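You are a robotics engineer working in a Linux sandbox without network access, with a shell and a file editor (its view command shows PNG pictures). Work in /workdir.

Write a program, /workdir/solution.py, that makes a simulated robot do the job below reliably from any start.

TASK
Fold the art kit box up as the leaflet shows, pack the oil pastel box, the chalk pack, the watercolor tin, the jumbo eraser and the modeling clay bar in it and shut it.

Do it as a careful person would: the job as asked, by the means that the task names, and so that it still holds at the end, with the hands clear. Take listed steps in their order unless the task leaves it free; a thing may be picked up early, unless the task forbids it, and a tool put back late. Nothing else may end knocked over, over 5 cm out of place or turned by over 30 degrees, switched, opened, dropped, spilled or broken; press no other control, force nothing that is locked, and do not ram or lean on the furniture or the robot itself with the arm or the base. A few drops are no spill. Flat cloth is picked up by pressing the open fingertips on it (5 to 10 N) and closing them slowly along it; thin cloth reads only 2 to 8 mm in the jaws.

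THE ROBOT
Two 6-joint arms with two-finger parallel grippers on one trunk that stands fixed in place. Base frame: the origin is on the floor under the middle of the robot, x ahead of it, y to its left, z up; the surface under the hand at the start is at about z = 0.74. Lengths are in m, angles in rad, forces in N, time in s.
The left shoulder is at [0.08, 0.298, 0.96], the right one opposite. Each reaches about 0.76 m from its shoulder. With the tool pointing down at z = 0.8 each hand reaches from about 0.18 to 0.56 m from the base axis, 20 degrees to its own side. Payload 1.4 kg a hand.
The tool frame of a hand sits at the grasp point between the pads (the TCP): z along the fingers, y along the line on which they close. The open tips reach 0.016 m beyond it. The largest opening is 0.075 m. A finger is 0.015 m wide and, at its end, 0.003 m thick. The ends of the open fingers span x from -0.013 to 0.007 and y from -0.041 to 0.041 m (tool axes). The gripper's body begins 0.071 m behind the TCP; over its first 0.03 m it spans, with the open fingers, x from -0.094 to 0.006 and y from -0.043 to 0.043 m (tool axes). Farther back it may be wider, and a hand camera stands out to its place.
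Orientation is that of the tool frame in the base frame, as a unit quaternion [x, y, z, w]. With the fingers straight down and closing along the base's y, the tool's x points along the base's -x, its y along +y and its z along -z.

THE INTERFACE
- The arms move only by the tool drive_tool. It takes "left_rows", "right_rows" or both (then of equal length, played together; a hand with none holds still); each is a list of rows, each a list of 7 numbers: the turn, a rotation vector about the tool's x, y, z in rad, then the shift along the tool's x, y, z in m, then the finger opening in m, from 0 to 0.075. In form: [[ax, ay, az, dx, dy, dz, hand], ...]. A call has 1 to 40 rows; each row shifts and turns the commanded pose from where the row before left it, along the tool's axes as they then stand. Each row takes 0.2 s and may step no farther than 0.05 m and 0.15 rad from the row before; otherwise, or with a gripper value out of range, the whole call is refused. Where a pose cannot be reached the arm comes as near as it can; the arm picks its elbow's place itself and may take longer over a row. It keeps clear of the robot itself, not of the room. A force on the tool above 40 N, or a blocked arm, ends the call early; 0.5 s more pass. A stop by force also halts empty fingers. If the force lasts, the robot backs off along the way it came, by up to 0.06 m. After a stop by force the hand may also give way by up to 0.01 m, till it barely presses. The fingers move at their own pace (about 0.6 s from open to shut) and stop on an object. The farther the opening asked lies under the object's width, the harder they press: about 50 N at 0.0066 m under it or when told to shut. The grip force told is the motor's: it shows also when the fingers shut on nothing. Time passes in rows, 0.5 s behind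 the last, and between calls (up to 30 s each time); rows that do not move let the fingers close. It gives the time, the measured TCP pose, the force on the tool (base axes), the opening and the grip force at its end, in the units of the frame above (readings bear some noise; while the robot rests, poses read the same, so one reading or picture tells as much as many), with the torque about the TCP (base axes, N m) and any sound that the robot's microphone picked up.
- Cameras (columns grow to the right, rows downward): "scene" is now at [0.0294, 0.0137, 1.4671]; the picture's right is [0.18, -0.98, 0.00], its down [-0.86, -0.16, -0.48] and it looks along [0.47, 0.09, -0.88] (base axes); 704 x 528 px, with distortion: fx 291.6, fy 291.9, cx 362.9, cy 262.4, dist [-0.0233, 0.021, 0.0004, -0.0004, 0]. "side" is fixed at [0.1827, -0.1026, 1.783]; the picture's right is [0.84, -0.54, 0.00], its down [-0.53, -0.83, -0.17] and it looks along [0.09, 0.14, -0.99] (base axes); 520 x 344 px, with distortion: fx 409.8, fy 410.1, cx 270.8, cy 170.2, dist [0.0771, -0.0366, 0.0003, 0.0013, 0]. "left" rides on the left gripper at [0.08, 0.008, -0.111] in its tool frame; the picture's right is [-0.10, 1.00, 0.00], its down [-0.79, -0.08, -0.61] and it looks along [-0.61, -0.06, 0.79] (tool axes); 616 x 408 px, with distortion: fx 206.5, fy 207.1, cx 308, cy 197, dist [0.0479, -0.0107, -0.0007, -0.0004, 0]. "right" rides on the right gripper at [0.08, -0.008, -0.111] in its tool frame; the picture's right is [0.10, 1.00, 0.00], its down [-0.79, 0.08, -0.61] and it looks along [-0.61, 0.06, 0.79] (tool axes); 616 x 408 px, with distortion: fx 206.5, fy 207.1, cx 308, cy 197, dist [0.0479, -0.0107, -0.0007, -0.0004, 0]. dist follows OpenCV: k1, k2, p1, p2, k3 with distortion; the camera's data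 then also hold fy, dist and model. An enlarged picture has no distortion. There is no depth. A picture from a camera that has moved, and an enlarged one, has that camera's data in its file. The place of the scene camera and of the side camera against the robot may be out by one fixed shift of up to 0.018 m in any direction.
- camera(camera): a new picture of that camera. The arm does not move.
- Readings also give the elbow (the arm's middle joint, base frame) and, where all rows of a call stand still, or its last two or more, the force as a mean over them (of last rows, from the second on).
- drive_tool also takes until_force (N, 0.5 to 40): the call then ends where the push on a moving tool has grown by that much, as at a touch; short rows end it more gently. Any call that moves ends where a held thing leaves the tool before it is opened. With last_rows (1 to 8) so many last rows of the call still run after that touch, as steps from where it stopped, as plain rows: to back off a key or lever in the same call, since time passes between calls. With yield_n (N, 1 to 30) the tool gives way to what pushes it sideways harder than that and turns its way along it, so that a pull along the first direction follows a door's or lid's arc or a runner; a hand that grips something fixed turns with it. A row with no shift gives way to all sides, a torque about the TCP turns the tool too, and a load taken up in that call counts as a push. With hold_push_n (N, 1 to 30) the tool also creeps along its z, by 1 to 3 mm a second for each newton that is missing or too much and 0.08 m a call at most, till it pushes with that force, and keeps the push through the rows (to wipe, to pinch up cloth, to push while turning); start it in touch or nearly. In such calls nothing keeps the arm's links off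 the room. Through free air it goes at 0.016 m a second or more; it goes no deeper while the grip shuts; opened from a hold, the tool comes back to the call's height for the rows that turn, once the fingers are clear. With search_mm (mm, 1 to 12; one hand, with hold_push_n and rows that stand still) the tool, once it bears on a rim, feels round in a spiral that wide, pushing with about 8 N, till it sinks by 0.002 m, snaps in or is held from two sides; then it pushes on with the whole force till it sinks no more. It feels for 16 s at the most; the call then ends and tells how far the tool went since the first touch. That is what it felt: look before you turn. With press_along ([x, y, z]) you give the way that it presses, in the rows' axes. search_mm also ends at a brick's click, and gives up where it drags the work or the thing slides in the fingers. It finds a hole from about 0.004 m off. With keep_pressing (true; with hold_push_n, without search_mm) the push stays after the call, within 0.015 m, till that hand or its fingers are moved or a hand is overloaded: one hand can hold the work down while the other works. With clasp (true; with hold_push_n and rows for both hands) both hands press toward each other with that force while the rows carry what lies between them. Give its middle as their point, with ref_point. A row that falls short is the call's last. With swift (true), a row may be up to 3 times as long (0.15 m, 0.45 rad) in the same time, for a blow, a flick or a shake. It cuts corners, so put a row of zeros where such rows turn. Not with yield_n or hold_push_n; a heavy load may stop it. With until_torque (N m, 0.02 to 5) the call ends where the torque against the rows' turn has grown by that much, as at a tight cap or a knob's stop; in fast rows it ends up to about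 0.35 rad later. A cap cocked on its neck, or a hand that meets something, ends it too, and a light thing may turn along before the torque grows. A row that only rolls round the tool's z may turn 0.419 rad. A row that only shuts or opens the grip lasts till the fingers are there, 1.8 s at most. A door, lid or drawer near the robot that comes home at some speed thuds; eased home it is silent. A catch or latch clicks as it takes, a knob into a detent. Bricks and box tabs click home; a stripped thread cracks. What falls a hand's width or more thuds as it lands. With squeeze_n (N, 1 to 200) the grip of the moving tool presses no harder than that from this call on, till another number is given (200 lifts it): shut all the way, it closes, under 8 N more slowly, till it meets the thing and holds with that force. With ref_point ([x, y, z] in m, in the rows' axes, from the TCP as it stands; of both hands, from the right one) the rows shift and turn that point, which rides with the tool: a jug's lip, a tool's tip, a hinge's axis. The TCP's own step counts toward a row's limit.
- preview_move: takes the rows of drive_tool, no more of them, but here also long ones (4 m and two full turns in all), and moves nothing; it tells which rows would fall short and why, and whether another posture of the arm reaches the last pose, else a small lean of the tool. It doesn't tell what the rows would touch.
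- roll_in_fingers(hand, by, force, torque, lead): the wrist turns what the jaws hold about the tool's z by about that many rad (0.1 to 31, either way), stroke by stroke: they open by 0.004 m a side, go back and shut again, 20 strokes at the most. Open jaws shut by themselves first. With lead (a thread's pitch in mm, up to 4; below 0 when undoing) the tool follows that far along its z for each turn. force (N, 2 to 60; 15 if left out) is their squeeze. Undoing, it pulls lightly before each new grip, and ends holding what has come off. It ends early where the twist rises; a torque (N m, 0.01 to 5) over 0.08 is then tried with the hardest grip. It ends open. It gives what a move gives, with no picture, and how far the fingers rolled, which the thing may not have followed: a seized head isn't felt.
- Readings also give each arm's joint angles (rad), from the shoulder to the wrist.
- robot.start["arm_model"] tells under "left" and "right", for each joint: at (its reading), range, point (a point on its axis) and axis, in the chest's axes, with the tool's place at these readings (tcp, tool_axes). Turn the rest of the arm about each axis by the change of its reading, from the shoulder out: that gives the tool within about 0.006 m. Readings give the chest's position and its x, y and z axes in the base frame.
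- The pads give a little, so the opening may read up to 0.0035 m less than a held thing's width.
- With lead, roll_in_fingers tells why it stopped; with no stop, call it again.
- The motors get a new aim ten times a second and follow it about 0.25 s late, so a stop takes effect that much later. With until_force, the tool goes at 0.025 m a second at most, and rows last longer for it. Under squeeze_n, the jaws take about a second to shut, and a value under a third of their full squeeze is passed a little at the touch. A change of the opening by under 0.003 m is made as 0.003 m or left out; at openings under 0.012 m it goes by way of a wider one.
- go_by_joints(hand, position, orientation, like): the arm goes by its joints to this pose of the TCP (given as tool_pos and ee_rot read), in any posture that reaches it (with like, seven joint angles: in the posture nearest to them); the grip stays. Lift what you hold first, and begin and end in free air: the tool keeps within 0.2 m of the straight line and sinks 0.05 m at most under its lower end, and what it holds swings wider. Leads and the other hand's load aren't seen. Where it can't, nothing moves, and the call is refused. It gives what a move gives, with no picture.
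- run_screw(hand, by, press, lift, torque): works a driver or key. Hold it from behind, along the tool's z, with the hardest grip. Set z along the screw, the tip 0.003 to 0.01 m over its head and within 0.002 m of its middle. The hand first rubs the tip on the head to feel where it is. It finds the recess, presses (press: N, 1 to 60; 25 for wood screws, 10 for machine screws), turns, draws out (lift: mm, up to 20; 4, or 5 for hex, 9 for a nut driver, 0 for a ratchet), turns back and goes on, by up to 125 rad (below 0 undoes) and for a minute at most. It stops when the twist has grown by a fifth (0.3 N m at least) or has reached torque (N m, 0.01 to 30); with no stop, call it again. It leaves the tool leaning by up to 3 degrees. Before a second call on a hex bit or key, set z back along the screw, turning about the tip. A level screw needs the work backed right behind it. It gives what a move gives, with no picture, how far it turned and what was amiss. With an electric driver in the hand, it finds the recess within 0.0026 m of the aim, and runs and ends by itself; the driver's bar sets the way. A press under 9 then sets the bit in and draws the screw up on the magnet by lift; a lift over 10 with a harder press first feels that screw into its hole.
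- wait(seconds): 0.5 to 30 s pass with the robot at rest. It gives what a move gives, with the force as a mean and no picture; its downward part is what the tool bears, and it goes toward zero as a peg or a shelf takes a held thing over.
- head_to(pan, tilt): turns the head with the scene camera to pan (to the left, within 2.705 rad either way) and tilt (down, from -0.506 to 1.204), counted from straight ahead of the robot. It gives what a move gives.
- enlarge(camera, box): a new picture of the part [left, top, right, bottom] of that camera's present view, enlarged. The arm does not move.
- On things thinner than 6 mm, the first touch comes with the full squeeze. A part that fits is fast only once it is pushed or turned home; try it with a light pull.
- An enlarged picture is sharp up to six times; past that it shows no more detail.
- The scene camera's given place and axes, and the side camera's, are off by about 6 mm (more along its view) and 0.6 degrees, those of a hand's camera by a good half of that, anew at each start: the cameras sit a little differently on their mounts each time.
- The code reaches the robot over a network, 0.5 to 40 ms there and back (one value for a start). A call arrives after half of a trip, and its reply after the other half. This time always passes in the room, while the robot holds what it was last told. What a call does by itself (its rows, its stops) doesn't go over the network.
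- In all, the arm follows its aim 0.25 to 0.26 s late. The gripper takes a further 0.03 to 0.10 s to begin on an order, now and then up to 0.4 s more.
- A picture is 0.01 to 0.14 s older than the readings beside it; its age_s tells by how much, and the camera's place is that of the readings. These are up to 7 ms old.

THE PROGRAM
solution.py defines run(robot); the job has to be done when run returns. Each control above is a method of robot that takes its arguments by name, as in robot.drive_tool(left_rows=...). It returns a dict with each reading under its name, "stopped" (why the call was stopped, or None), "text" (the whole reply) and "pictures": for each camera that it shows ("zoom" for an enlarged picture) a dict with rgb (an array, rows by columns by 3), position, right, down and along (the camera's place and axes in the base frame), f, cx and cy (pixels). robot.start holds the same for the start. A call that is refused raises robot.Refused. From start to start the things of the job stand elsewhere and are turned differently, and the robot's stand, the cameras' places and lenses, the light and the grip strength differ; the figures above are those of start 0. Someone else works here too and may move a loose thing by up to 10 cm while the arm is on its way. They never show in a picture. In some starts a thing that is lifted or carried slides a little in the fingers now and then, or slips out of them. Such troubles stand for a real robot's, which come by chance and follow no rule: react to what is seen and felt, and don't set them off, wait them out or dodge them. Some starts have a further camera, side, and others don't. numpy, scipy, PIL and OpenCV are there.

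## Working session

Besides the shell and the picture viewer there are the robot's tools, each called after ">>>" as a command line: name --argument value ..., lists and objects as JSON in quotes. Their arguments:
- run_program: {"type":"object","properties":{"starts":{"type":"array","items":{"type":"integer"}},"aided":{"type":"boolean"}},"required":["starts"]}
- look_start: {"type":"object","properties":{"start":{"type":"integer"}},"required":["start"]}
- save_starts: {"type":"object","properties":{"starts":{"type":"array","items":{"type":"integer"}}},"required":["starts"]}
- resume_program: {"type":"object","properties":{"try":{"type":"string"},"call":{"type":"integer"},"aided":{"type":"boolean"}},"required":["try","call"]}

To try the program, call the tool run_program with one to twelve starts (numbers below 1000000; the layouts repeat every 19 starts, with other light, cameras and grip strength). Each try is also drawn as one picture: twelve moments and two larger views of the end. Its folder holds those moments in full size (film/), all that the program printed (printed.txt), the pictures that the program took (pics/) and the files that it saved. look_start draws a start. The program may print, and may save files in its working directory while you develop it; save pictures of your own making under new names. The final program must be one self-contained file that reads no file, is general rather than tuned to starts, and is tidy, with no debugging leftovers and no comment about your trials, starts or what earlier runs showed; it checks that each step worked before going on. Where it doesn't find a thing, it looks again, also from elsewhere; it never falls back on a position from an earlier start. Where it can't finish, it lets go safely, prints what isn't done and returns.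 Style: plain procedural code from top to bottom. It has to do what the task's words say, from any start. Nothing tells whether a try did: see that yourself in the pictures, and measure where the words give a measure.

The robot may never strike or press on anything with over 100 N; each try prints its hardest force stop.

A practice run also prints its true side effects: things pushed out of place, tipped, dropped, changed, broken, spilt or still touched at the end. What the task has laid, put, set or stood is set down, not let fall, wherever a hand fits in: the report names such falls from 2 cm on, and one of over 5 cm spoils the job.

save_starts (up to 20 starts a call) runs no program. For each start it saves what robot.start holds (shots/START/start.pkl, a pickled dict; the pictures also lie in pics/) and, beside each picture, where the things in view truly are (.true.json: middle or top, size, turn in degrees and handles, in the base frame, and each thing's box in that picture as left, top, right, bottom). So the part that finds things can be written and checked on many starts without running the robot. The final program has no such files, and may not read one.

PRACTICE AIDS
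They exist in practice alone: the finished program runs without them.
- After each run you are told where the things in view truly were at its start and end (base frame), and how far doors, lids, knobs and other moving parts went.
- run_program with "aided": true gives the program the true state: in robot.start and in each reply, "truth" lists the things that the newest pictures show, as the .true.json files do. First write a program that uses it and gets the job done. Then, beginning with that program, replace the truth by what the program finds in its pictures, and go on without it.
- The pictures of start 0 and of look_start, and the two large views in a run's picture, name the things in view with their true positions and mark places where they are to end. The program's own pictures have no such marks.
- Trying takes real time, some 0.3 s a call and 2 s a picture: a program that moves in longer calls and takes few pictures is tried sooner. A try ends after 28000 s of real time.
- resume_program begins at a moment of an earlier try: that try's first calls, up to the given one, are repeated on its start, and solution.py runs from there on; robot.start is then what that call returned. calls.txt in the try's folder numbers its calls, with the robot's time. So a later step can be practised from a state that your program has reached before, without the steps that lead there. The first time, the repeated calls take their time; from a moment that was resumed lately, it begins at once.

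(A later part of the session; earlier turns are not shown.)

>>> run_program --starts '[1000,1001,1002,1003,1004,1005,1006,1007,1008,1009,1010,1011]' --aided false

```text
start 1000: the program ran to its end; ended at 1212 s after 556 calls; force stops 0; side effects: none; picture: runs/109_start1000/film.png
truly, at the start (base frame, m): art kit box middle [0.463, -0.25, 0.741], turned 179.0 degrees; oil pastel box middle [0.579, 0.148, 0.754], turned -88.0 degrees; art kit box inside top [0.463, -0.251, 0.743], turned 179.0 degrees; chalk pack middle [0.501, 0.16, 0.755], turned -92.0 degrees; watercolor tin middle [0.428, 0.147, 0.753], turned -88.0 degrees; jumbo eraser middle [0.364, 0.159, 0.754], turned -92.0 degrees; modeling clay bar middle [0.306, 0.147, 0.755], turned -88.0 degrees; art kit box right front ear middle [0.326, -0.131, 0.741], turned to -0.0 degrees (shut 90.0, open 0.0); supplies mat middle [0.449, 0.153, 0.742], turned -90.0 degrees; art kit box right side middle [0.325, -0.248, 0.741], turned to 0.0 degrees (shut 90.0, open 0.0); art kit box wall top middle [0.465, -0.102, 0.741], turned to -0.0 degrees (shut 90.0, open 0.0); art kit box front wall middle [0.464, -0.131, 0.741], turned to -0.0 degrees (shut 90.0, open 0.0); art kit box inner wall middle [0.465, -0.072, 0.741], turned to -0.0 degrees (shut 90.0, open 0.0); art kit box right back ear middle [0.324, -0.366, 0.741], turned to 0.0 degrees (shut 90.0, open 0.0); art kit box left front ear middle [0.602, -0.134, 0.741], turned to -0.0 degrees (shut 90.0, open 0.0); art kit box back wall middle [0.462, -0.368, 0.741], turned to -0.0 degrees (shut 90.0, open 0.0)
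truly, at the end (base frame, m): art kit box middle [0.433, -0.07, 0.741], turned 155.0 degrees; oil pastel box middle [0.365, -0.069, 0.752], turned 65.0 degrees; art kit box inside top [0.433, -0.072, 0.743], turned 155.0 degrees; chalk pack middle [0.465, -0.097, 0.753], turned -25.0 degrees; watercolor tin middle [0.487, -0.052, 0.751], turned -25.0 degrees; jumbo eraser middle [0.403, -0.005, 0.752], turned -25.0 degrees; modeling clay bar middle [0.429, -0.134, 0.753], turned -25.0 degrees; supplies mat middle [0.449, 0.153, 0.742], turned -90.0 degrees; art kit box right front ear middle [0.395, 0.045, 0.768], turned to 89.6 degrees (shut 90.0, open 0.0); art kit box wall top middle [0.47, 0.01, 0.795], turned to 84.1 degrees (shut 90.0, open 0.0); art kit box front wall middle [0.472, 0.013, 0.768], turned to 89.5 degrees (shut 90.0, open 0.0); art kit box inner wall middle [0.469, 0.007, 0.769], turned to 95.1 degrees (shut 90.0, open 0.0); art kit box right side middle [0.332, -0.023, 0.768], turned to 89.6 degrees (shut 90.0, open 0.0); art kit box lid flap middle [0.467, 0.003, 0.766], turned to 85.7 degrees (shut 90.0, open 0.0); art kit box right lid wing middle [0.337, -0.03, 0.771], turned to 97.8 degrees (shut 90.0, open 0.0); art kit box left back ear middle [0.471, -0.185, 0.768], turned to 89.5 degrees (shut 90.0, open 0.0)
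truly, parts that move: art kit box right front ear turns from 90 (shut) to 0 (open) degrees: -0 at the start, -67.6 to 156.7 on the way, 89.6 at the end; art kit box right side turns from 90 (shut) to 0 (open) degrees: 0 at the start, 0 to 158.4 on the way, 89.6 at the end; art kit box wall top turns from 90 (shut) to 0 (open) degrees: -0 at the start, -0 to 102 on the way, 84.1 at the end; art kit box front wall turns from 90 (shut) to 0 (open) degrees: -0 at the start, -0.1 to 90.8 on the way, 89.5 at the end; art kit box inner wall turns from 90 (shut) to 0 (open) degrees: -0 at the start, -1.6 to 110.3 on the way, 95.1 at the end; art kit box right back ear turns from 90 (shut) to 0 (open) degrees: 0 at the start, -67.5 to 160.6 on the way, 90 at the end; art kit box left front ear turns from 90 (shut) to 0 (open) degrees: -0 at the start, -72.5 to 157.4 on the way, 89.6 at the end; art kit box back wall turns from 90 (shut) to 0 (open) degrees: -0 at the start, -0.3 to 90.5 on the way, 88 at the end
The box is folded, packed and shut.

start 1001: the program ran to its end; ended at 1075 s after 523 calls; force stops 0; side effects: none; picture: runs/109_start1001/film.png
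truly, at the start (base frame, m): art kit box middle [0.474, -0.145, 0.741], turned 158.0 degrees; oil pastel box middle [0.597, 0.165, 0.754], turned -96.0 degrees; art kit box inside top [0.474, -0.147, 0.743], turned 158.0 degrees; chalk pack middle [0.521, 0.188, 0.755], turned -100.0 degrees; watercolor tin middle [0.447, 0.186, 0.753], turned -96.0 degrees; jumbo eraser middle [0.386, 0.207, 0.754], turned -100.0 degrees; modeling clay bar middle [0.327, 0.203, 0.755], turned -96.0 degrees; art kit box right side middle [0.346, -0.094, 0.741], turned to 0.0 degrees (shut 90.0, open 0.0); supplies mat middle [0.469, 0.189, 0.742], turned -98.0 degrees; art kit box right front ear middle [0.39, 0.015, 0.741], turned to -0.0 degrees (shut 90.0, open 0.0); art kit box right back ear middle [0.303, -0.204, 0.741], turned to 0.0 degrees (shut 90.0, open 0.0); art kit box front wall middle [0.518, -0.036, 0.741], turned to -0.0 degrees (shut 90.0, open 0.0); art kit box back wall middle [0.43, -0.255, 0.741], turned to -0.0 degrees (shut 90.0, open 0.0); art kit box right lid wing middle [0.269, -0.316, 0.741], turned to 0.0 degrees (shut 90.0, open 0.0); art kit box wall top middle [0.529, -0.008, 0.741], turned to -0.0 degrees (shut 90.0, open 0.0); art kit box inner wall middle [0.54, 0.019, 0.741], turned to -0.0 degrees (shut 90.0, open 0.0)
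truly, at the end (base frame, m): art kit box middle [0.446, -0.071, 0.741], turned 151.0 degrees; oil pastel box middle [0.374, -0.073, 0.752], turned 62.0 degrees; art kit box inside top [0.445, -0.072, 0.743], turned 151.0 degrees; chalk pack middle [0.47, -0.103, 0.753], turned -29.0 degrees; watercolor tin middle [0.494, -0.057, 0.751], turned -29.0 degrees; jumbo eraser middle [0.416, -0.003, 0.752], turned -29.0 degrees; modeling clay bar middle [0.433, -0.135, 0.753], turned -28.0 degrees; supplies mat middle [0.469, 0.189, 0.742], turned -98.0 degrees; art kit box right front ear middle [0.416, 0.046, 0.768], turned to 89.6 degrees (shut 90.0, open 0.0); art kit box wall top middle [0.489, 0.007, 0.795], turned to 83.0 degrees (shut 90.0, open 0.0); art kit box right side middle [0.348, -0.017, 0.768], turned to 89.6 degrees (shut 90.0, open 0.0); art kit box right lid wing middle [0.352, -0.024, 0.77], turned to 97.3 degrees (shut 90.0, open 0.0); art kit box front wall middle [0.49, 0.009, 0.768], turned to 89.5 degrees (shut 90.0, open 0.0); art kit box inner wall middle [0.487, 0.003, 0.769], turned to 96.2 degrees (shut 90.0, open 0.0); art kit box lid flap middle [0.485, -0.001, 0.766], turned to 85.6 degrees (shut 90.0, open 0.0); art kit box left back ear middle [0.475, -0.188, 0.768], turned to 89.5 degrees (shut 90.0, open 0.0)
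truly, parts that move: art kit box right side turns from 90 (shut) to 0 (open) degrees: 0 at the start, 0 to 160.3 on the way, 89.6 at the end; art kit box right front ear turns from 90 (shut) to 0 (open) degrees: -0 at the start, -76.1 to 160.9 on the way, 89.6 at the end; art kit box right back ear turns from 90 (shut) to 0 (open) degrees: 0 at the start, -76 to 161.1 on the way, 90 at the end; art kit box front wall turns from 90 (shut) to 0 (open) degrees: -0 at the start, -0 to 90.6 on the way, 89.5 at the end; art kit box back wall turns from 90 (shut) to 0 (open) degrees: -0 at the start, -0.5 to 90.5 on the way, 87.9 at the end; art kit box right lid wing turns from 90 (shut) to 0 (open) degrees: 0 at the start, 0 to 172 on the way, 97.3 at the end; art kit box wall top turns from 90 (shut) to 0 (open) degrees: -0 at the start, -0 to 98.9 on the way, 83 at the end; art kit box inner wall turns from 90 (shut) to 0 (open) degrees: -0 at the start, -1 to 110.6 on the way, 96.2 at the end
The box is folded, packed and shut.

start 1002: the program ran to its end; ended at 1505 s after 685 calls; force stops 0; side effects: none; picture: runs/109_start1002/film.png
truly, at the start (base frame, m): art kit box middle [0.419, -0.046, 0.741], turned 173.0 degrees; oil pastel box middle [0.624, 0.254, 0.754], turned -84.0 degrees; art kit box inside top [0.418, -0.048, 0.743], turned 173.0 degrees; chalk pack middle [0.545, 0.26, 0.755], turned -88.0 degrees; watercolor tin middle [0.474, 0.243, 0.753], turned -84.0 degrees; jumbo eraser middle [0.409, 0.25, 0.754], turned -88.0 degrees; modeling clay bar middle [0.352, 0.233, 0.755], turned -84.0 degrees; art kit box right side middle [0.282, -0.028, 0.741], turned to 0.0 degrees (shut 90.0, open 0.0); art kit box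 right front ear middle [0.297, 0.088, 0.741], turned to -0.0 degrees (shut 90.0, open 0.0); art kit box right back ear middle [0.267, -0.145, 0.741], turned to 0.0 degrees (shut 90.0, open 0.0); art kit box front wall middle [0.434, 0.071, 0.741], turned to -0.0 degrees (shut 90.0, open 0.0); art kit box back wall middle [0.403, -0.163, 0.741], turned to -0.0 degrees (shut 90.0, open 0.0); art kit box wall top middle [0.438, 0.101, 0.741], turned to -0.0 degrees (shut 90.0, open 0.0); art kit box inner wall middle [0.442, 0.13, 0.741], turned to -0.0 degrees (shut 90.0, open 0.0); supplies mat middle [0.494, 0.25, 0.742], turned -86.0 degrees; art kit box right lid wing middle [0.262, -0.262, 0.741], turned to 0.0 degrees (shut 90.0, open 0.0)
truly, at the end (base frame, m): art kit box middle [0.428, -0.061, 0.741], turned 158.0 degrees; oil pastel box middle [0.358, -0.065, 0.752], turned 69.0 degrees; art kit box inside top [0.428, -0.062, 0.743], turned 158.0 degrees; chalk pack middle [0.456, -0.085, 0.753], turned -23.0 degrees; watercolor tin middle [0.468, -0.036, 0.751], turned 158.0 degrees; jumbo eraser middle [0.391, 0.004, 0.752], turned 158.0 degrees; modeling clay bar middle [0.422, -0.125, 0.753], turned -22.0 degrees; supplies mat middle [0.494, 0.25, 0.742], turned -86.0 degrees; art kit box right front ear middle [0.384, 0.052, 0.768], turned to 89.6 degrees (shut 90.0, open 0.0); art kit box wall top middle [0.461, 0.022, 0.795], turned to 81.2 degrees (shut 90.0, open 0.0); art kit box front wall middle [0.462, 0.025, 0.768], turned to 89.5 degrees (shut 90.0, open 0.0); art kit box inner wall middle [0.459, 0.018, 0.77], turned to 97.9 degrees (shut 90.0, open 0.0); art kit box lid flap middle [0.458, 0.014, 0.766], turned to 85.5 degrees (shut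 90.0, open 0.0); art kit box right side middle [0.325, -0.019, 0.768], turned to 89.9 degrees (shut 90.0, open 0.0); art kit box right lid wing middle [0.33, -0.026, 0.77], turned to 97.1 degrees (shut 90.0, open 0.0); art kit box left back ear middle [0.472, -0.173, 0.768], turned to 89.5 degrees (shut 90.0, open 0.0)
truly, parts that move: art kit box right side turns from 90 (shut) to 0 (open) degrees: 0 at the start, 0 to 160.1 on the way, 89.9 at the end; art kit box right front ear turns from 90 (shut) to 0 (open) degrees: -0 at the start, -75.6 to 159.1 on the way, 89.6 at the end; art kit box right back ear turns from 90 (shut) to 0 (open) degrees: 0 at the start, -75.6 to 164.2 on the way, 85.4 at the end; art kit box front wall turns from 90 (shut) to 0 (open) degrees: -0 at the start, -0 to 90.6 on the way, 89.5 at the end; art kit box back wall turns from 90 (shut) to 0 (open) degrees: -0 at the start, -0.3 to 90.5 on the way, 87.8 at the end; art kit box wall top turns from 90 (shut) to 0 (open) degrees: -0 at the start, -0.1 to 99.5 on the way, 81.2 at the end; art kit box inner wall turns from 90 (shut) to 0 (open) degrees: -0 at the start, -1.6 to 110.6 on the way, 97.9 at the end; art kit box right lid wing turns from 90 (shut) to 0 (open) degrees: 0 at the start, 0 to 172 on the way, 97.1 at the end
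The box is folded, packed and shut.

start 1003: the program ran to its end; ended at 1159 s after 561 calls; force stops 0; side effects: none; picture: runs/109_start1003/film.png
truly, at the start (base frame, m): art kit box middle [0.485, -0.25, 0.741], turned 165.0 degrees; oil pastel box middle [0.617, 0.118, 0.754], turned -87.0 degrees; art kit box inside top [0.485, -0.252, 0.743], turned 165.0 degrees; chalk pack middle [0.539, 0.129, 0.755], turned -91.0 degrees; watercolor tin middle [0.466, 0.117, 0.753], turned -87.0 degrees; jumbo eraser middle [0.402, 0.128, 0.754], turned -91.0 degrees; modeling clay bar middle [0.344, 0.115, 0.755], turned -87.0 degrees; art kit box right side middle [0.352, -0.216, 0.741], turned to 0.0 degrees (shut 90.0, open 0.0); art kit box right front ear middle [0.381, -0.102, 0.741], turned to -0.0 degrees (shut 90.0, open 0.0); art kit box front wall middle [0.515, -0.136, 0.741], turned to -0.0 degrees (shut 90.0, open 0.0); art kit box right back ear middle [0.322, -0.329, 0.741], turned to 0.0 degrees (shut 90.0, open 0.0); art kit box wall top middle [0.523, -0.107, 0.741], turned to -0.0 degrees (shut 90.0, open 0.0); art kit box inner wall middle [0.53, -0.079, 0.741], turned to -0.0 degrees (shut 90.0, open 0.0); supplies mat middle [0.487, 0.123, 0.742], turned -89.0 degrees; art kit box back wall middle [0.455, -0.365, 0.741], turned to -0.0 degrees (shut 90.0, open 0.0); art kit box right lid wing middle [0.302, -0.445, 0.741], turned to 0.0 degrees (shut 90.0, open 0.0)
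truly, at the end (base frame, m): art kit box middle [0.429, -0.093, 0.741], turned 150.0 degrees; oil pastel box middle [0.357, -0.086, 0.752], turned -120.0 degrees; art kit box inside top [0.428, -0.095, 0.743], turned 150.0 degrees; chalk pack middle [0.455, -0.125, 0.753], turned -30.0 degrees; watercolor tin middle [0.479, -0.079, 0.751], turned -28.0 degrees; jumbo eraser middle [0.402, -0.024, 0.752], turned -30.0 degrees; modeling clay bar middle [0.417, -0.157, 0.753], turned -29.0 degrees; supplies mat middle [0.487, 0.123, 0.742], turned -89.0 degrees; art kit box right front ear middle [0.4, 0.024, 0.768], turned to 89.6 degrees (shut 90.0, open 0.0); art kit box wall top middle [0.472, -0.016, 0.795], turned to 84.2 degrees (shut 90.0, open 0.0); art kit box right side middle [0.331, -0.038, 0.768], turned to 89.6 degrees (shut 90.0, open 0.0); art kit box left back ear middle [0.457, -0.211, 0.768], turned to 89.7 degrees (shut 90.0, open 0.0); art kit box right lid wing middle [0.336, -0.046, 0.77], turned to 97.2 degrees (shut 90.0, open 0.0); art kit box front wall middle [0.474, -0.013, 0.768], turned to 89.5 degrees (shut 90.0, open 0.0); art kit box inner wall middle [0.47, -0.019, 0.769], turned to 95.0 degrees (shut 90.0, open 0.0); art kit box back wall middle [0.383, -0.174, 0.768], turned to 87.8 degrees (shut 90.0, open 0.0)
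truly, parts that move: art kit box right side turns from 90 (shut) to 0 (open) degrees: 0 at the start, 0 to 160.2 on the way, 89.6 at the end; art kit box right front ear turns from 90 (shut) to 0 (open) degrees: -0 at the start, -75.6 to 159.2 on the way, 89.6 at the end; art kit box front wall turns from 90 (shut) to 0 (open) degrees: -0 at the start, -0 to 90.5 on the way, 89.5 at the end; art kit box right back ear turns from 90 (shut) to 0 (open) degrees: 0 at the start, -75.6 to 160.6 on the way, 83.6 at the end; art kit box wall top turns from 90 (shut) to 0 (open) degrees: -0 at the start, -0.5 to 93.1 on the way, 84.2 at the end; art kit box inner wall turns from 90 (shut) to 0 (open) degrees: -0 at the start, -1.4 to 110.8 on the way, 95 at the end; art kit box back wall turns from 90 (shut) to 0 (open) degrees: -0 at the start, -0.3 to 90.5 on the way, 87.8 at the end; art kit box right lid wing turns from 90 (shut) to 0 (open) degrees: 0 at the start, 0 to 172 on the way, 97.2 at the end
The box is folded, packed and shut.

start 1004: the program ran to its end; ended at 1102 s after 509 calls; force stops 0; side effects: none; picture: runs/109_start1004/film.png
truly, at the start (base frame, m): art kit box middle [0.346, -0.015, 0.741], turned 150.0 degrees; oil pastel box middle [0.509, 0.265, 0.754], turned -99.0 degrees; art kit box inside top [0.345, -0.016, 0.743], turned 150.0 degrees; chalk pack middle [0.435, 0.292, 0.755], turned -103.0 degrees; watercolor tin middle [0.361, 0.294, 0.753], turned -99.0 degrees; jumbo eraser middle [0.301, 0.318, 0.754], turned -103.0 degrees; modeling clay bar middle [0.242, 0.318, 0.755], turned -99.0 degrees; art kit box right side middle [0.226, 0.055, 0.741], turned to 0.0 degrees (shut 90.0, open 0.0);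 art kit box right front ear middle [0.286, 0.156, 0.741], turned to -0.0 degrees (shut 90.0, open 0.0); art kit box right back ear middle [0.167, -0.047, 0.741], turned to 0.0 degrees (shut 90.0, open 0.0); art kit box front wall middle [0.405, 0.087, 0.741], turned to -0.0 degrees (shut 90.0, open 0.0); supplies mat middle [0.383, 0.296, 0.742], turned -101.0 degrees; art kit box wall top middle [0.42, 0.113, 0.741], turned to -0.0 degrees (shut 90.0, open 0.0); art kit box back wall middle [0.286, -0.117, 0.741], turned to -0.0 degrees (shut 90.0, open 0.0); art kit box inner wall middle [0.435, 0.138, 0.741], turned to -0.0 degrees (shut 90.0, open 0.0); art kit box left side middle [0.465, -0.084, 0.741], turned to 0.0 degrees (shut 90.0, open 0.0)
truly, at the end (base frame, m): art kit box middle [0.419, -0.062, 0.741], turned 157.0 degrees; oil pastel box middle [0.346, -0.068, 0.752], turned -112.0 degrees; art kit box inside top [0.418, -0.063, 0.743], turned 157.0 degrees; chalk pack middle [0.449, -0.088, 0.753], turned 155.0 degrees; watercolor tin middle [0.467, -0.039, 0.751], turned -23.0 degrees; jumbo eraser middle [0.382, 0.003, 0.752], turned -23.0 degrees; modeling clay bar middle [0.409, -0.123, 0.753], turned 157.0 degrees; supplies mat middle [0.383, 0.296, 0.742], turned -101.0 degrees; art kit box right front ear middle [0.379, 0.052, 0.768], turned to 89.6 degrees (shut 90.0, open 0.0); art kit box wall top middle [0.454, 0.019, 0.795], turned to 83.2 degrees (shut 90.0, open 0.0); art kit box front wall middle [0.455, 0.022, 0.768], turned to 89.5 degrees (shut 90.0, open 0.0); art kit box inner wall middle [0.453, 0.016, 0.769], turned to 95.9 degrees (shut 90.0, open 0.0); art kit box right side middle [0.316, -0.017, 0.768], turned to 89.6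 degrees (shut 90.0, open 0.0); art kit box lid flap middle [0.451, 0.012, 0.766], turned to 85.5 degrees (shut 90.0, open 0.0); art kit box right lid wing middle [0.321, -0.024, 0.771], turned to 97.1 degrees (shut 90.0, open 0.0); art kit box left back ear middle [0.459, -0.176, 0.768], turned to 89.5 degrees (shut 90.0, open 0.0)
truly, parts that move: art kit box right side turns from 90 (shut) to 0 (open) degrees: 0 at the start, 0 to 160.2 on the way, 89.6 at the end; art kit box right front ear turns from 90 (shut) to 0 (open) degrees: -0 at the start, -75.8 to 160.1 on the way, 89.6 at the end; art kit box right back ear turns from 90 (shut) to 0 (open) degrees: 0 at the start, -75.8 to 161.4 on the way, 90 at the end; art kit box front wall turns from 90 (shut) to 0 (open) degrees: -0 at the start, -0.1 to 90.5 on the way, 89.5 at the end; art kit box wall top turns from 90 (shut) to 0 (open) degrees: -0 at the start, -0 to 92.7 on the way, 83.2 at the end; art kit box back wall turns from 90 (shut) to 0 (open) degrees: -0 at the start, -0 to 90.5 on the way, 87.8 at the end; art kit box inner wall turns from 90 (shut) to 0 (open) degrees: -0 at the start, -1.2 to 111.1 on the way, 95.9 at the end; art kit box left side turns from 90 (shut) to 0 (open) degrees: 0 at the start, 0 to 160.8 on the way, 90.7 at the end
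The box is folded, packed and shut.

start 1005: the program ran to its end; ended at 1074 s after 520 calls; force stops 0; side effects: none; picture: runs/109_start1005/film.png
truly, at the start (base frame, m): art kit box middle [0.382, -0.216, 0.741], turned 176.0 degrees; oil pastel box middle [0.557, 0.155, 0.754], turned -81.0 degrees; art kit box inside top [0.382, -0.218, 0.743], turned 176.0 degrees; chalk pack middle [0.478, 0.158, 0.755], turned -85.0 degrees; watercolor tin middle [0.407, 0.137, 0.753], turned -81.0 degrees; jumbo eraser middle [0.342, 0.142, 0.754], turned -85.0 degrees; modeling clay bar middle [0.286, 0.124, 0.755], turned -81.0 degrees; art kit box right front ear middle [0.252, -0.09, 0.741], turned to -0.0 degrees (shut 90.0, open 0.0); art kit box front wall middle [0.39, -0.098, 0.741], turned to -0.0 degrees (shut 90.0, open 0.0); art kit box wall top middle [0.392, -0.068, 0.741], turned to -0.0 degrees (shut 90.0, open 0.0); art kit box inner wall middle [0.393, -0.039, 0.741], turned to -0.0 degrees (shut 90.0, open 0.0); art kit box right side middle [0.244, -0.207, 0.741], turned to 0.0 degrees (shut 90.0, open 0.0); art kit box left front ear middle [0.527, -0.107, 0.741], turned to -0.0 degrees (shut 90.0, open 0.0); art kit box right back ear middle [0.237, -0.325, 0.741], turned to 0.0 degrees (shut 90.0, open 0.0); art kit box back wall middle [0.375, -0.334, 0.741], turned to -0.0 degrees (shut 90.0, open 0.0); art kit box left side middle [0.52, -0.224, 0.741], turned to 0.0 degrees (shut 90.0, open 0.0)
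truly, at the end (base frame, m): art kit box middle [0.414, -0.067, 0.741], turned 155.0 degrees; oil pastel box middle [0.352, -0.061, 0.752], turned -114.0 degrees; art kit box inside top [0.413, -0.069, 0.743], turned 155.0 degrees; chalk pack middle [0.446, -0.096, 0.753], turned -26.0 degrees; watercolor tin middle [0.466, -0.049, 0.751], turned -25.0 degrees; jumbo eraser middle [0.387, -0.003, 0.752], turned -24.0 degrees; modeling clay bar middle [0.411, -0.132, 0.753], turned -25.0 degrees; supplies mat middle [0.427, 0.146, 0.742], turned -83.0 degrees; art kit box right front ear middle [0.377, 0.048, 0.768], turned to 89.6 degrees (shut 90.0, open 0.0); art kit box wall top middle [0.451, 0.013, 0.795], turned to 81.9 degrees (shut 90.0, open 0.0); art kit box front wall middle [0.453, 0.016, 0.768], turned to 89.5 degrees (shut 90.0, open 0.0); art kit box inner wall middle [0.45, 0.009, 0.769], turned to 97.3 degrees (shut 90.0, open 0.0); art kit box right side middle [0.313, -0.02, 0.768], turned to 89.5 degrees (shut 90.0, open 0.0); art kit box lid flap middle [0.448, 0.006, 0.766], turned to 86.9 degrees (shut 90.0, open 0.0); art kit box right lid wing middle [0.318, -0.026, 0.77], turned to 97.3 degrees (shut 90.0, open 0.0); art kit box left back ear middle [0.451, -0.182, 0.768], turned to 89.6 degrees (shut 90.0, open 0.0)
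truly, parts that move: art kit box right front ear turns from 90 (shut) to 0 (open) degrees: -0 at the start, -74.9 to 157.1 on the way, 89.6 at the end; art kit box front wall turns from 90 (shut) to 0 (open) degrees: -0 at the start, -0 to 90.7 on the way, 89.5 at the end; art kit box wall top turns from 90 (shut) to 0 (open) degrees: -0 at the start, -0 to 91.5 on the way, 81.9 at the end; art kit box inner wall turns from 90 (shut) to 0 (open) degrees: -0 at the start, -0.7 to 110.9 on the way, 97.3 at the end; art kit box right side turns from 90 (shut) to 0 (open) degrees: 0 at the start, 0 to 159.9 on the way, 89.5 at the end; art kit box left front ear turns from 90 (shut) to 0 (open) degrees: -0 at the start, -75.9 to 156.9 on the way, 89.6 at the end; art kit box right back ear turns from 90 (shut) to 0 (open) degrees: 0 at the start, -40.2 to 159.5 on the way, 90 at the end; art kit box back wall turns from 90 (shut) to 0 (open) degrees: -0 at the start, -0.3 to 90.5 on the way, 89.1 at the end
The box is folded, packed and shut.

start 1006: the program ran to its end; ended at 1034 s after 500 calls; force stops 0; side effects: none; picture: runs/109_start1006/film.png
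truly, at the start (base frame, m): art kit box middle [0.488, -0.094, 0.741], turned 153.0 degrees; oil pastel box middle [0.667, 0.253, 0.754], turned -80.0 degrees; art kit box inside top [0.488, -0.096, 0.743], turned 153.0 degrees; chalk pack middle [0.588, 0.254, 0.755], turned -84.0 degrees; watercolor tin middle [0.517, 0.232, 0.753], turned -80.0 degrees; jumbo eraser middle [0.452, 0.236, 0.754], turned -84.0 degrees; modeling clay bar middle [0.397, 0.216, 0.755], turned -80.0 degrees; art kit box right back ear middle [0.312, -0.138, 0.741], turned to 0.0 degrees (shut 90.0, open 0.0); art kit box right side middle [0.365, -0.032, 0.741], turned to 0.0 degrees (shut 90.0, open 0.0); art kit box right lid wing middle [0.269, -0.247, 0.741], turned to 0.0 degrees (shut 90.0, open 0.0); art kit box right front ear middle [0.417, 0.073, 0.741], turned to -0.0 degrees (shut 90.0, open 0.0); art kit box back wall middle [0.435, -0.2, 0.741], turned to -0.0 degrees (shut 90.0, open 0.0); supplies mat middle [0.537, 0.241, 0.742], turned -82.0 degrees; art kit box lid middle [0.385, -0.301, 0.741], turned to -0.0 degrees (shut 90.0, open 0.0); art kit box front wall middle [0.541, 0.012, 0.741], turned to -0.0 degrees (shut 90.0, open 0.0); art kit box wall top middle [0.555, 0.038, 0.741], turned to -0.0 degrees (shut 90.0, open 0.0)
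truly, at the end (base frame, m): art kit box middle [0.432, -0.066, 0.741], turned 157.0 degrees; oil pastel box middle [0.365, -0.063, 0.752], turned 68.0 degrees; art kit box inside top [0.431, -0.067, 0.743], turned 157.0 degrees; chalk pack middle [0.456, -0.092, 0.753], turned -23.0 degrees; watercolor tin middle [0.479, -0.046, 0.751], turned -23.0 degrees; jumbo eraser middle [0.395, -0.001, 0.752], turned 157.0 degrees; modeling clay bar middle [0.425, -0.128, 0.753], turned -23.0 degrees; supplies mat middle [0.537, 0.241, 0.742], turned -82.0 degrees; art kit box right front ear middle [0.391, 0.048, 0.768], turned to 89.6 degrees (shut 90.0, open 0.0); art kit box wall top middle [0.466, 0.016, 0.795], turned to 83.8 degrees (shut 90.0, open 0.0); art kit box front wall middle [0.468, 0.019, 0.768], turned to 89.5 degrees (shut 90.0, open 0.0); art kit box inner wall middle [0.465, 0.012, 0.769], turned to 95.4 degrees (shut 90.0, open 0.0); art kit box lid flap middle [0.463, 0.008, 0.766], turned to 85.6 degrees (shut 90.0, open 0.0); art kit box right side middle [0.329, -0.022, 0.768], turned to 90.4 degrees (shut 90.0, open 0.0); art kit box right lid wing middle [0.334, -0.029, 0.771], turned to 97.2 degrees (shut 90.0, open 0.0); art kit box left back ear middle [0.473, -0.179, 0.768], turned to 89.5 degrees (shut 90.0, open 0.0)
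truly, parts that move: art kit box right back ear turns from 90 (shut) to 0 (open) degrees: 0 at the start, -76.1 to 167.2 on the way, 90.1 at the end; art kit box right side turns from 90 (shut) to 0 (open) degrees: 0 at the start, 0 to 160.3 on the way, 90.4 at the end; art kit box right lid wing turns from 90 (shut) to 0 (open) degrees: 0 at the start, 0 to 172 on the way, 97.2 at the end; art kit box right front ear turns from 90 (shut) to 0 (open) degrees: -0 at the start, -76.2 to 160.8 on the way, 89.6 at the end; art kit box back wall turns from 90 (shut) to 0 (open) degrees: -0 at the start, -0 to 90.5 on the way, 87.8 at the end; art kit box lid turns from 90 (shut) to 0 (open) degrees: -0 at the start, -0.1 to 94.3 on the way, 94.3 at the end; art kit box front wall turns from 90 (shut) to 0 (open) degrees: -0 at the start, -0.1 to 90.6 on the way, 89.5 at the end; art kit box wall top turns from 90 (shut) to 0 (open) degrees: -0 at the start, -0 to 102.3 on the way, 83.8 at the end
The box is folded, packed and shut.

start 1007: the program ran to its end; ended at 1061 s after 499 calls; force stops 0; side effects: none; picture: runs/109_start1007/film.png
truly, at the start (base frame, m): art kit box middle [0.408, -0.028, 0.741], turned 144.0 degrees; oil pastel box middle [0.496, 0.301, 0.754], turned -76.0 degrees; art kit box inside top [0.407, -0.03, 0.743], turned 144.0 degrees; chalk pack middle [0.417, 0.297, 0.755], turned -80.0 degrees; watercolor tin middle [0.348, 0.271, 0.753], turned -76.0 degrees; jumbo eraser middle [0.283, 0.27, 0.754], turned -80.0 degrees; modeling clay bar middle [0.229, 0.246, 0.755], turned -76.0 degrees; art kit box right back ear middle [0.228, -0.044, 0.741], turned to 0.0 degrees (shut 90.0, open 0.0); art kit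 box right side middle [0.296, 0.052, 0.741], turned to 0.0 degrees (shut 90.0, open 0.0); art kit box back wall middle [0.34, -0.125, 0.741], turned to -0.0 degrees (shut 90.0, open 0.0); art kit box right lid wing middle [0.168, -0.145, 0.741], turned to 0.0 degrees (shut 90.0, open 0.0); art kit box right front ear middle [0.364, 0.148, 0.741], turned to -0.0 degrees (shut 90.0, open 0.0); supplies mat middle [0.367, 0.281, 0.742], turned -78.0 degrees; art kit box lid middle [0.274, -0.216, 0.741], turned to 0.0 degrees (shut 90.0, open 0.0); art kit box front wall middle [0.477, 0.068, 0.741], turned to -0.0 degrees (shut 90.0, open 0.0); art kit box wall top middle [0.494, 0.092, 0.741], turned to -0.0 degrees (shut 90.0, open 0.0)
truly, at the end (base frame, m): art kit box middle [0.42, -0.062, 0.741], turned 153.0 degrees; oil pastel box middle [0.351, -0.055, 0.752], turned 64.0 degrees; art kit box inside top [0.419, -0.064, 0.743], turned 153.0 degrees; chalk pack middle [0.445, -0.089, 0.753], turned -26.0 degrees; watercolor tin middle [0.469, -0.043, 0.751], turned -27.0 degrees; jumbo eraser middle [0.382, 0.008, 0.752], turned 153.0 degrees; modeling clay bar middle [0.409, -0.122, 0.753], turned -26.0 degrees; supplies mat middle [0.367, 0.281, 0.742], turned -78.0 degrees; art kit box right front ear middle [0.387, 0.054, 0.768], turned to 89.6 degrees (shut 90.0, open 0.0); art kit box wall top middle [0.46, 0.017, 0.795], turned to 82.2 degrees (shut 90.0, open 0.0); art kit box right side middle [0.32, -0.011, 0.768], turned to 90.1 degrees (shut 90.0, open 0.0); art kit box front wall middle [0.461, 0.02, 0.768], turned to 89.5 degrees (shut 90.0, open 0.0); art kit box right lid wing middle [0.325, -0.018, 0.771], turned to 97.4 degrees (shut 90.0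, open 0.0); art kit box inner wall middle [0.458, 0.013, 0.769], turned to 97.0 degrees (shut 90.0, open 0.0); art kit box lid flap middle [0.456, 0.009, 0.766], turned to 85.5 degrees (shut 90.0, open 0.0); art kit box left back ear middle [0.453, -0.178, 0.768], turned to 89.5 degrees (shut 90.0, open 0.0)
truly, parts that move: art kit box right back ear turns from 90 (shut) to 0 (open) degrees: 0 at the start, -63.2 to 161.1 on the way, 87.4 at the end; art kit box right side turns from 90 (shut) to 0 (open) degrees: 0 at the start, 0 to 156.2 on the way, 90.1 at the end; art kit box back wall turns from 90 (shut) to 0 (open) degrees: -0 at the start, -0 to 90.5 on the way, 87.8 at the end; art kit box right lid wing turns from 90 (shut) to 0 (open) degrees: 0 at the start, 0 to 172 on the way, 97.4 at the end; art kit box right front ear turns from 90 (shut) to 0 (open) degrees: -0 at the start, -57.7 to 158.4 on the way, 89.6 at the end; art kit box lid turns from 90 (shut) to 0 (open) degrees: 0 at the start, -0.1 to 94.3 on the way, 94.3 at the end; art kit box front wall turns from 90 (shut) to 0 (open) degrees: -0 at the start, -0 to 90.5 on the way, 89.5 at the end; art kit box wall top turns from 90 (shut) to 0 (open) degrees: -0 at the start, -0 to 93.5 on the way, 82.2 at the end
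The box is folded, packed and shut.

start 1008: the program ran to its end; ended at 1265 s after 583 calls; force stops 0; side effects: none; picture: runs/109_start1008/film.png
truly, at the start (base frame, m): art kit box middle [0.348, -0.221, 0.741], turned -163.0 degrees; oil pastel box middle [0.513, 0.103, 0.754], turned -99.0 degrees; art kit box inside top [0.349, -0.223, 0.743], turned -163.0 degrees; chalk pack middle [0.439, 0.131, 0.755], turned -103.0 degrees; watercolor tin middle [0.365, 0.133, 0.753], turned -99.0 degrees; jumbo eraser middle [0.305, 0.157, 0.754], turned -103.0 degrees; modeling clay bar middle [0.246, 0.157, 0.755], turned -99.0 degrees; art kit box front wall middle [0.313, -0.109, 0.741], turned to -0.0 degrees (shut 90.0, open 0.0); art kit box wall top middle [0.304, -0.08, 0.741], turned to -0.0 degrees (shut 90.0, open 0.0); art kit box inner wall middle [0.295, -0.052, 0.741], turned to -0.0 degrees (shut 90.0, open 0.0); art kit box right front ear middle [0.181, -0.151, 0.741], turned to -0.0 degrees (shut 90.0, open 0.0); art kit box right side middle [0.217, -0.263, 0.741], turned to 0.0 degrees (shut 90.0, open 0.0); art kit box left front ear middle [0.445, -0.068, 0.741], turned to -0.0 degrees (shut 90.0, open 0.0); art kit box left side middle [0.48, -0.18, 0.741], turned to 0.0 degrees (shut 90.0, open 0.0); art kit box back wall middle [0.384, -0.334, 0.741], turned to -0.0 degrees (shut 90.0, open 0.0); art kit box right back ear middle [0.252, -0.375, 0.741], turned to 0.0 degrees (shut 90.0, open 0.0)
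truly, at the end (base frame, m): art kit box middle [0.424, -0.072, 0.741], turned 157.0 degrees; oil pastel box middle [0.351, -0.078, 0.752], turned -112.0 degrees; chalk pack middle [0.451, -0.097, 0.753], turned -24.0 degrees; watercolor tin middle [0.469, -0.053, 0.751], turned -23.0 degrees; jumbo eraser middle [0.385, -0.007, 0.752], turned -23.0 degrees; modeling clay bar middle [0.413, -0.135, 0.753], turned -23.0 degrees; supplies mat middle [0.387, 0.135, 0.742], turned -101.0 degrees; art kit box right front ear middle [0.383, 0.042, 0.768], turned to 89.6 degrees (shut 90.0, open 0.0); art kit box wall top middle [0.459, 0.01, 0.795], turned to 85.0 degrees (shut 90.0, open 0.0); art kit box front wall middle [0.46, 0.013, 0.768], turned to 89.5 degrees (shut 90.0, open 0.0); art kit box inner wall middle [0.457, 0.006, 0.769], turned to 94.2 degrees (shut 90.0, open 0.0); art kit box lid flap middle [0.455, 0.002, 0.766], turned to 85.5 degrees (shut 90.0, open 0.0); art kit box right side middle [0.321, -0.028, 0.768], turned to 89.6 degrees (shut 90.0, open 0.0); art kit box right lid wing middle [0.326, -0.035, 0.77], turned to 96.6 degrees (shut 90.0, open 0.0); art kit box left back ear middle [0.465, -0.185, 0.768], turned to 89.5 degrees (shut 90.0, open 0.0); art kit box back wall middle [0.388, -0.157, 0.768], turned to 87.8 degrees (shut 90.0, open 0.0)
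truly, parts that move: art kit box front wall turns from 90 (shut) to 0 (open) degrees: -0 at the start, -0 to 90.5 on the way, 89.5 at the end; art kit box wall top turns from 90 (shut) to 0 (open) degrees: -0 at the start, -0 to 101.9 on the way, 85 at the end; art kit box inner wall turns from 90 (shut) to 0 (open) degrees: -0 at the start, -1.2 to 109.9 on the way, 94.2 at the end; art kit box right front ear turns from 90 (shut) to 0 (open) degrees: -0 at the start, -75.4 to 161.8 on the way, 89.6 at the end; art kit box right side turns from 90 (shut) to 0 (open) degrees: 0 at the start, 0 to 160.1 on the way, 89.6 at the end; art kit box left front ear turns from 90 (shut) to 0 (open) degrees: -0 at the start, -77.4 to 163.7 on the way, 89.6 at the end; art kit box left side turns from 90 (shut) to 0 (open) degrees: 0 at the start, 0 to 160.7 on the way, 90.9 at the end; art kit box back wall turns from 90 (shut) to 0 (open) degrees: -0 at the start, -0.4 to 90.5 on the way, 87.8 at the end
The box is folded, packed and shut.

start 1009: the program ran to its end; ended at 1032 s after 497 calls; force stops 0; side effects: none; picture: runs/109_start1009/film.png
truly, at the start (base frame, m): art kit box middle [0.451, -0.14, 0.741], turned 152.0 degrees; oil pastel box middle [0.543, 0.159, 0.754], turned -87.0 degrees; art kit box inside top [0.45, -0.142, 0.743], turned 152.0 degrees; chalk pack middle [0.465, 0.17, 0.755], turned -91.0 degrees; watercolor tin middle [0.392, 0.156, 0.753], turned -87.0 degrees; jumbo eraser middle [0.328, 0.167, 0.754], turned -91.0 degrees; modeling clay bar middle [0.27, 0.154, 0.755], turned -87.0 degrees; art kit box right side middle [0.329, -0.076, 0.741], turned to 0.0 degrees (shut 90.0, open 0.0); art kit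 box right back ear middle [0.274, -0.18, 0.741], turned to 0.0 degrees (shut 90.0, open 0.0); art kit box right front ear middle [0.384, 0.028, 0.741], turned to -0.0 degrees (shut 90.0, open 0.0); art kit box back wall middle [0.396, -0.245, 0.741], turned to -0.0 degrees (shut 90.0, open 0.0); art kit box front wall middle [0.506, -0.036, 0.741], turned to -0.0 degrees (shut 90.0, open 0.0); art kit box right lid wing middle [0.228, -0.288, 0.741], turned to 0.0 degrees (shut 90.0, open 0.0); art kit box wall top middle [0.52, -0.009, 0.741], turned to -0.0 degrees (shut 90.0, open 0.0); art kit box inner wall middle [0.534, 0.017, 0.741], turned to -0.0 degrees (shut 90.0, open 0.0); art kit box lid middle [0.343, -0.345, 0.741], turned to 0.0 degrees (shut 90.0, open 0.0)
truly, at the end (base frame, m): art kit box middle [0.426, -0.07, 0.741], turned 156.0 degrees; oil pastel box middle [0.359, -0.069, 0.752], turned 67.0 degrees; art kit box inside top [0.425, -0.072, 0.743], turned 156.0 degrees; chalk pack middle [0.456, -0.094, 0.753], turned -24.0 degrees; watercolor tin middle [0.476, -0.048, 0.751], turned -23.0 degrees; jumbo eraser middle [0.392, -0.003, 0.752], turned -24.0 degrees; modeling clay bar middle [0.42, -0.13, 0.753], turned -23.0 degrees; supplies mat middle [0.414, 0.163, 0.742], turned -89.0 degrees; art kit box right front ear middle [0.386, 0.043, 0.768], turned to 89.6 degrees (shut 90.0, open 0.0); art kit box wall top middle [0.461, 0.011, 0.795], turned to 83.4 degrees (shut 90.0, open 0.0); art kit box front wall middle [0.463, 0.014, 0.768], turned to 89.5 degrees (shut 90.0, open 0.0); art kit box inner wall middle [0.46, 0.007, 0.769], turned to 95.8 degrees (shut 90.0, open 0.0); art kit box lid flap middle [0.458, 0.003, 0.766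], turned to 85.5 degrees (shut 90.0, open 0.0); art kit box left back ear middle [0.466, -0.184, 0.768], turned to 89.5 degrees (shut 90.0, open 0.0); art kit box right side middle [0.324, -0.026, 0.768], turned to 90.4 degrees (shut 90.0, open 0.0); art kit box right lid wing middle [0.325, -0.031, 0.77], turned to 88.1 degrees (shut 90.0, open 0.0)
truly, parts that move: art kit box right side turns from 90 (shut) to 0 (open) degrees: 0 at the start, 0 to 160.3 on the way, 90.4 at the end; art kit box right back ear turns from 90 (shut) to 0 (open) degrees: 0 at the start, -76.2 to 159.4 on the way, 90.1 at the end; art kit box right front ear turns from 90 (shut) to 0 (open) degrees: -0 at the start, -76.2 to 158.2 on the way, 89.6 at the end; art kit box back wall turns from 90 (shut) to 0 (open) degrees: -0 at the start, -0.2 to 90.5 on the way, 87.9 at the end; art kit box front wall turns from 90 (shut) to 0 (open) degrees: -0 at the start, -0.1 to 90.7 on the way, 89.5 at the end; art kit box right lid wing turns from 90 (shut) to 0 (open) degrees: 0 at the start, 0 to 155.4 on the way, 88.1 at the end; art kit box wall top turns from 90 (shut) to 0 (open) degrees: -0 at the start, -0 to 101.8 on the way, 83.4 at the end; art kit box inner wall turns from 90 (shut) to 0 (open) degrees: -0 at the start, -1.5 to 110.6 on the way, 95.8 at the end
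The box is folded, packed and shut.

start 1010: the program ran to its end; ended at 1141 s after 553 calls; force stops 1, the hardest at 40 N; side effects: none; picture: runs/109_start1010/film.png
truly, at the start (base frame, m): art kit box middle [0.478, -0.107, 0.741], turned 166.0 degrees; oil pastel box middle [0.364, 0.246, 0.754], turned 126.0 degrees; art kit box inside top [0.478, -0.109, 0.743], turned 166.0 degrees; chalk pack middle [0.435, 0.279, 0.755], turned 122.0 degrees; watercolor tin middle [0.489, 0.33, 0.753], turned 126.0 degrees; jumbo eraser middle [0.549, 0.356, 0.754], turned 122.0 degrees; modeling clay bar middle [0.59, 0.398, 0.755], turned 126.0 degrees; art kit box right side middle [0.344, -0.074, 0.741], turned to 0.0 degrees (shut 90.0, open 0.0); art kit box right front ear middle [0.372, 0.04, 0.741], turned to -0.0 degrees (shut 90.0, open 0.0); art kit box right back ear middle [0.316, -0.188, 0.741], turned to 0.0 degrees (shut 90.0, open 0.0); art kit box front wall middle [0.506, 0.008, 0.741], turned to -0.0 degrees (shut 90.0, open 0.0); art kit box wall top middle [0.513, 0.037, 0.741], turned to -0.0 degrees (shut 90.0, open 0.0); art kit box inner wall middle [0.52, 0.065, 0.741], turned to -0.0 degrees (shut 90.0, open 0.0); art kit box back wall middle [0.45, -0.222, 0.741], turned to -0.0 degrees (shut 90.0, open 0.0); art kit box right lid wing middle [0.298, -0.305, 0.741], turned to 0.0 degrees (shut 90.0, open 0.0); art kit box lid middle [0.423, -0.332, 0.741], turned to 0.0 degrees (shut 90.0, open 0.0)
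truly, at the end (base frame, m): art kit box middle [0.446, -0.08, 0.741], turned 154.0 degrees; oil pastel box middle [0.378, -0.08, 0.752], turned 65.0 degrees; art kit box inside top [0.445, -0.082, 0.743], turned 154.0 degrees; chalk pack middle [0.474, -0.105, 0.753], turned 154.0 degrees; watercolor tin middle [0.499, -0.06, 0.751], turned 154.0 degrees; jumbo eraser middle [0.418, -0.015, 0.752], turned 154.0 degrees; modeling clay bar middle [0.448, -0.147, 0.753], turned 154.0 degrees; supplies mat middle [0.475, 0.313, 0.742], turned 124.0 degrees; art kit box right front ear middle [0.41, 0.035, 0.768], turned to 89.6 degrees (shut 90.0, open 0.0); art kit box wall top middle [0.484, -0.001, 0.795], turned to 82.6 degrees (shut 90.0, open 0.0); art kit box front wall middle [0.486, 0.002, 0.768], turned to 89.5 degrees (shut 90.0, open 0.0); art kit box inner wall middle [0.482, -0.004, 0.769], turned to 96.5 degrees (shut 90.0, open 0.0); art kit box right side middle [0.345, -0.032, 0.768], turned to 90.5 degrees (shut 90.0, open 0.0); art kit box right lid wing middle [0.35, -0.039, 0.77], turned to 97.3 degrees (shut 90.0, open 0.0); art kit box lid flap middle [0.48, -0.008, 0.766], turned to 85.4 degrees (shut 90.0, open 0.0); art kit box left back ear middle [0.481, -0.196, 0.768], turned to 89.5 degrees (shut 90.0, open 0.0)
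truly, parts that move: art kit box right side turns from 90 (shut) to 0 (open) degrees: 0 at the start, 0 to 160 on the way, 90.5 at the end; art kit box right front ear turns from 90 (shut) to 0 (open) degrees: -0 at the start, -75.2 to 158.6 on the way, 89.6 at the end; art kit box right back ear turns from 90 (shut) to 0 (open) degrees: 0 at the start, -75.2 to 166.5 on the way, 90.1 at the end; art kit box front wall turns from 90 (shut) to 0 (open) degrees: -0 at the start, -0.1 to 90.6 on the way, 89.5 at the end; art kit box wall top turns from 90 (shut) to 0 (open) degrees: -0 at the start, -0 to 100.8 on the way, 82.6 at the end; art kit box inner wall turns from 90 (shut) to 0 (open) degrees: -0 at the start, -1.6 to 111.1 on the way, 96.5 at the end; art kit box back wall turns from 90 (shut) to 0 (open) degrees: -0 at the start, -0.1 to 90.5 on the way, 87.8 at the end; art kit box right lid wing turns from 90 (shut) to 0 (open) degrees: 0 at the start, 0 to 172 on the way, 97.3 at the end
The box is folded, packed and shut.

start 1011: the program ran to its end; ended at 1315 s after 717 calls; force stops 0; side effects: none; picture: runs/109_start1011/film.png
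truly, at the start (base frame, m): art kit box middle [0.318, -0.239, 0.741], turned -176.0 degrees; oil pastel box middle [0.188, 0.151, 0.754], turned 99.0 degrees; art kit box inside top [0.318, -0.241, 0.743], turned -176.0 degrees; chalk pack middle [0.266, 0.148, 0.755], turned 95.0 degrees; watercolor tin middle [0.338, 0.169, 0.753], turned 99.0 degrees; jumbo eraser middle [0.403, 0.164, 0.754], turned 95.0 degrees; modeling clay bar middle [0.459, 0.183, 0.755], turned 99.0 degrees; supplies mat middle [0.317, 0.16, 0.742], turned 97.0 degrees; art kit box wall top middle [0.307, -0.092, 0.741], turned to -0.0 degrees (shut 90.0, open 0.0); art kit box front wall middle [0.309, -0.121, 0.741], turned to -0.0 degrees (shut 90.0, open 0.0); art kit box inner wall middle [0.305, -0.062, 0.741], turned to -0.0 degrees (shut 90.0, open 0.0); art kit box right front ear middle [0.172, -0.133, 0.741], turned to -0.0 degrees (shut 90.0, open 0.0); art kit box right side middle [0.181, -0.25, 0.741], turned to 0.0 degrees (shut 90.0, open 0.0); art kit box left front ear middle [0.447, -0.112, 0.741], turned to -0.0 degrees (shut 90.0, open 0.0); art kit box left side middle [0.456, -0.229, 0.741], turned to 0.0 degrees (shut 90.0, open 0.0); art kit box back wall middle [0.327, -0.357, 0.741], turned to -0.0 degrees (shut 90.0, open 0.0)
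truly, at the end (base frame, m): art kit box middle [0.419, -0.075, 0.741], turned 149.0 degrees; oil pastel box middle [0.236, 0.158, 0.77], turned 100.0 degrees; art kit box inside top [0.418, -0.077, 0.743], turned 149.0 degrees; chalk pack middle [0.423, -0.091, 0.753], turned 148.0 degrees; watercolor tin middle [0.468, -0.058, 0.751], turned 150.0 degrees; jumbo eraser middle [0.388, -0.006, 0.752], turned 150.0 degrees; modeling clay bar middle [0.411, -0.141, 0.753], turned 149.0 degrees; art kit box lid flap middle [0.263, -0.339, 0.839], turned to 54.5 degrees (shut 90.0, open 0.0); art kit box left lid wing middle [0.399, -0.317, 0.802], turned to 93.0 degrees (shut 90.0, open 0.0); supplies mat middle [0.321, 0.16, 0.742], turned 97.0 degrees; art kit box lid middle [0.305, -0.267, 0.782], turned to 19.7 degrees (shut 90.0, open 0.0); art kit box right front ear middle [0.393, 0.043, 0.768], turned to 89.6 degrees (shut 90.0, open 0.0); art kit box right lid wing middle [0.218, -0.21, 0.802], turned to 97.3 degrees (shut 90.0, open 0.0); art kit box wall top middle [0.464, 0.001, 0.795], turned to 82.0 degrees (shut 90.0, open 0.0); art kit box right side middle [0.323, -0.018, 0.768], turned to 89.5 degrees (shut 90.0, open 0.0); art kit box left back ear middle [0.444, -0.196, 0.768], turned to 83.8 degrees (shut 90.0, open 0.0)
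truly, parts that move: art kit box wall top turns from 90 (shut) to 0 (open) degrees: -0 at the start, -0.2 to 98.3 on the way, 82 at the end; art kit box front wall turns from 90 (shut) to 0 (open) degrees: -0 at the start, -0 to 90.6 on the way, 89.5 at the end; art kit box inner wall turns from 90 (shut) to 0 (open) degrees: -0 at the start, -0.1 to 110.9 on the way, 97.2 at the end; art kit box right front ear turns from 90 (shut) to 0 (open) degrees: -0 at the start, -75.5 to 158.3 on the way, 89.6 at the end; art kit box right side turns from 90 (shut) to 0 (open) degrees: 0 at the start, 0 to 160.1 on the way, 89.5 at the end; art kit box left front ear turns from 90 (shut) to 0 (open) degrees: -0 at the start, -63 to 157.6 on the way, 89.6 at the end; art kit box left side turns from 90 (shut) to 0 (open) degrees: 0 at the start, 0 to 156.9 on the way, 89.3 at the end; art kit box back wall turns from 90 (shut) to 0 (open) degrees: -0 at the start, -0.4 to 90.5 on the way, 4.7 at the end
Stopped: could not pack the oil pastel box. Not done: pack the supplies; shut the box.
```

```bash
cd /workdir; cp solution.py /tmp/solution_109.py; ls runs/109_start1011 runs/109_start1011/pics | tail -30; tail -5 runs/109_start1011/calls.txt | cut -c1-300; grep -n -i "force\b.*stop\|stopped" runs/109_start1010/calls.txt | cut -c1-300 | head
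```

```text
740_zoom.json
740_zoom.png
741_zoom.json
741_zoom.png
742_zoom.json
742_zoom.png
745_zoom.json
745_zoom.png
748_zoom.json
748_zoom.png
751_zoom.json
751_zoom.png
752_zoom.json
752_zoom.png
755_zoom.json
755_zoom.png
756_zoom.json
756_zoom.png
757_zoom.json
757_zoom.png
758_zoom.json
758_zoom.png
761_zoom.json
761_zoom.png
764_zoom.json
764_zoom.png
767_zoom.json
767_zoom.png
768_zoom.json
768_zoom.png
713 1310.0 s enlarge
714 1310.4 s enlarge
715 1313.0 s drive_tool
716 1313.1 s preview_move
717 1315.4 s drive_tool
```

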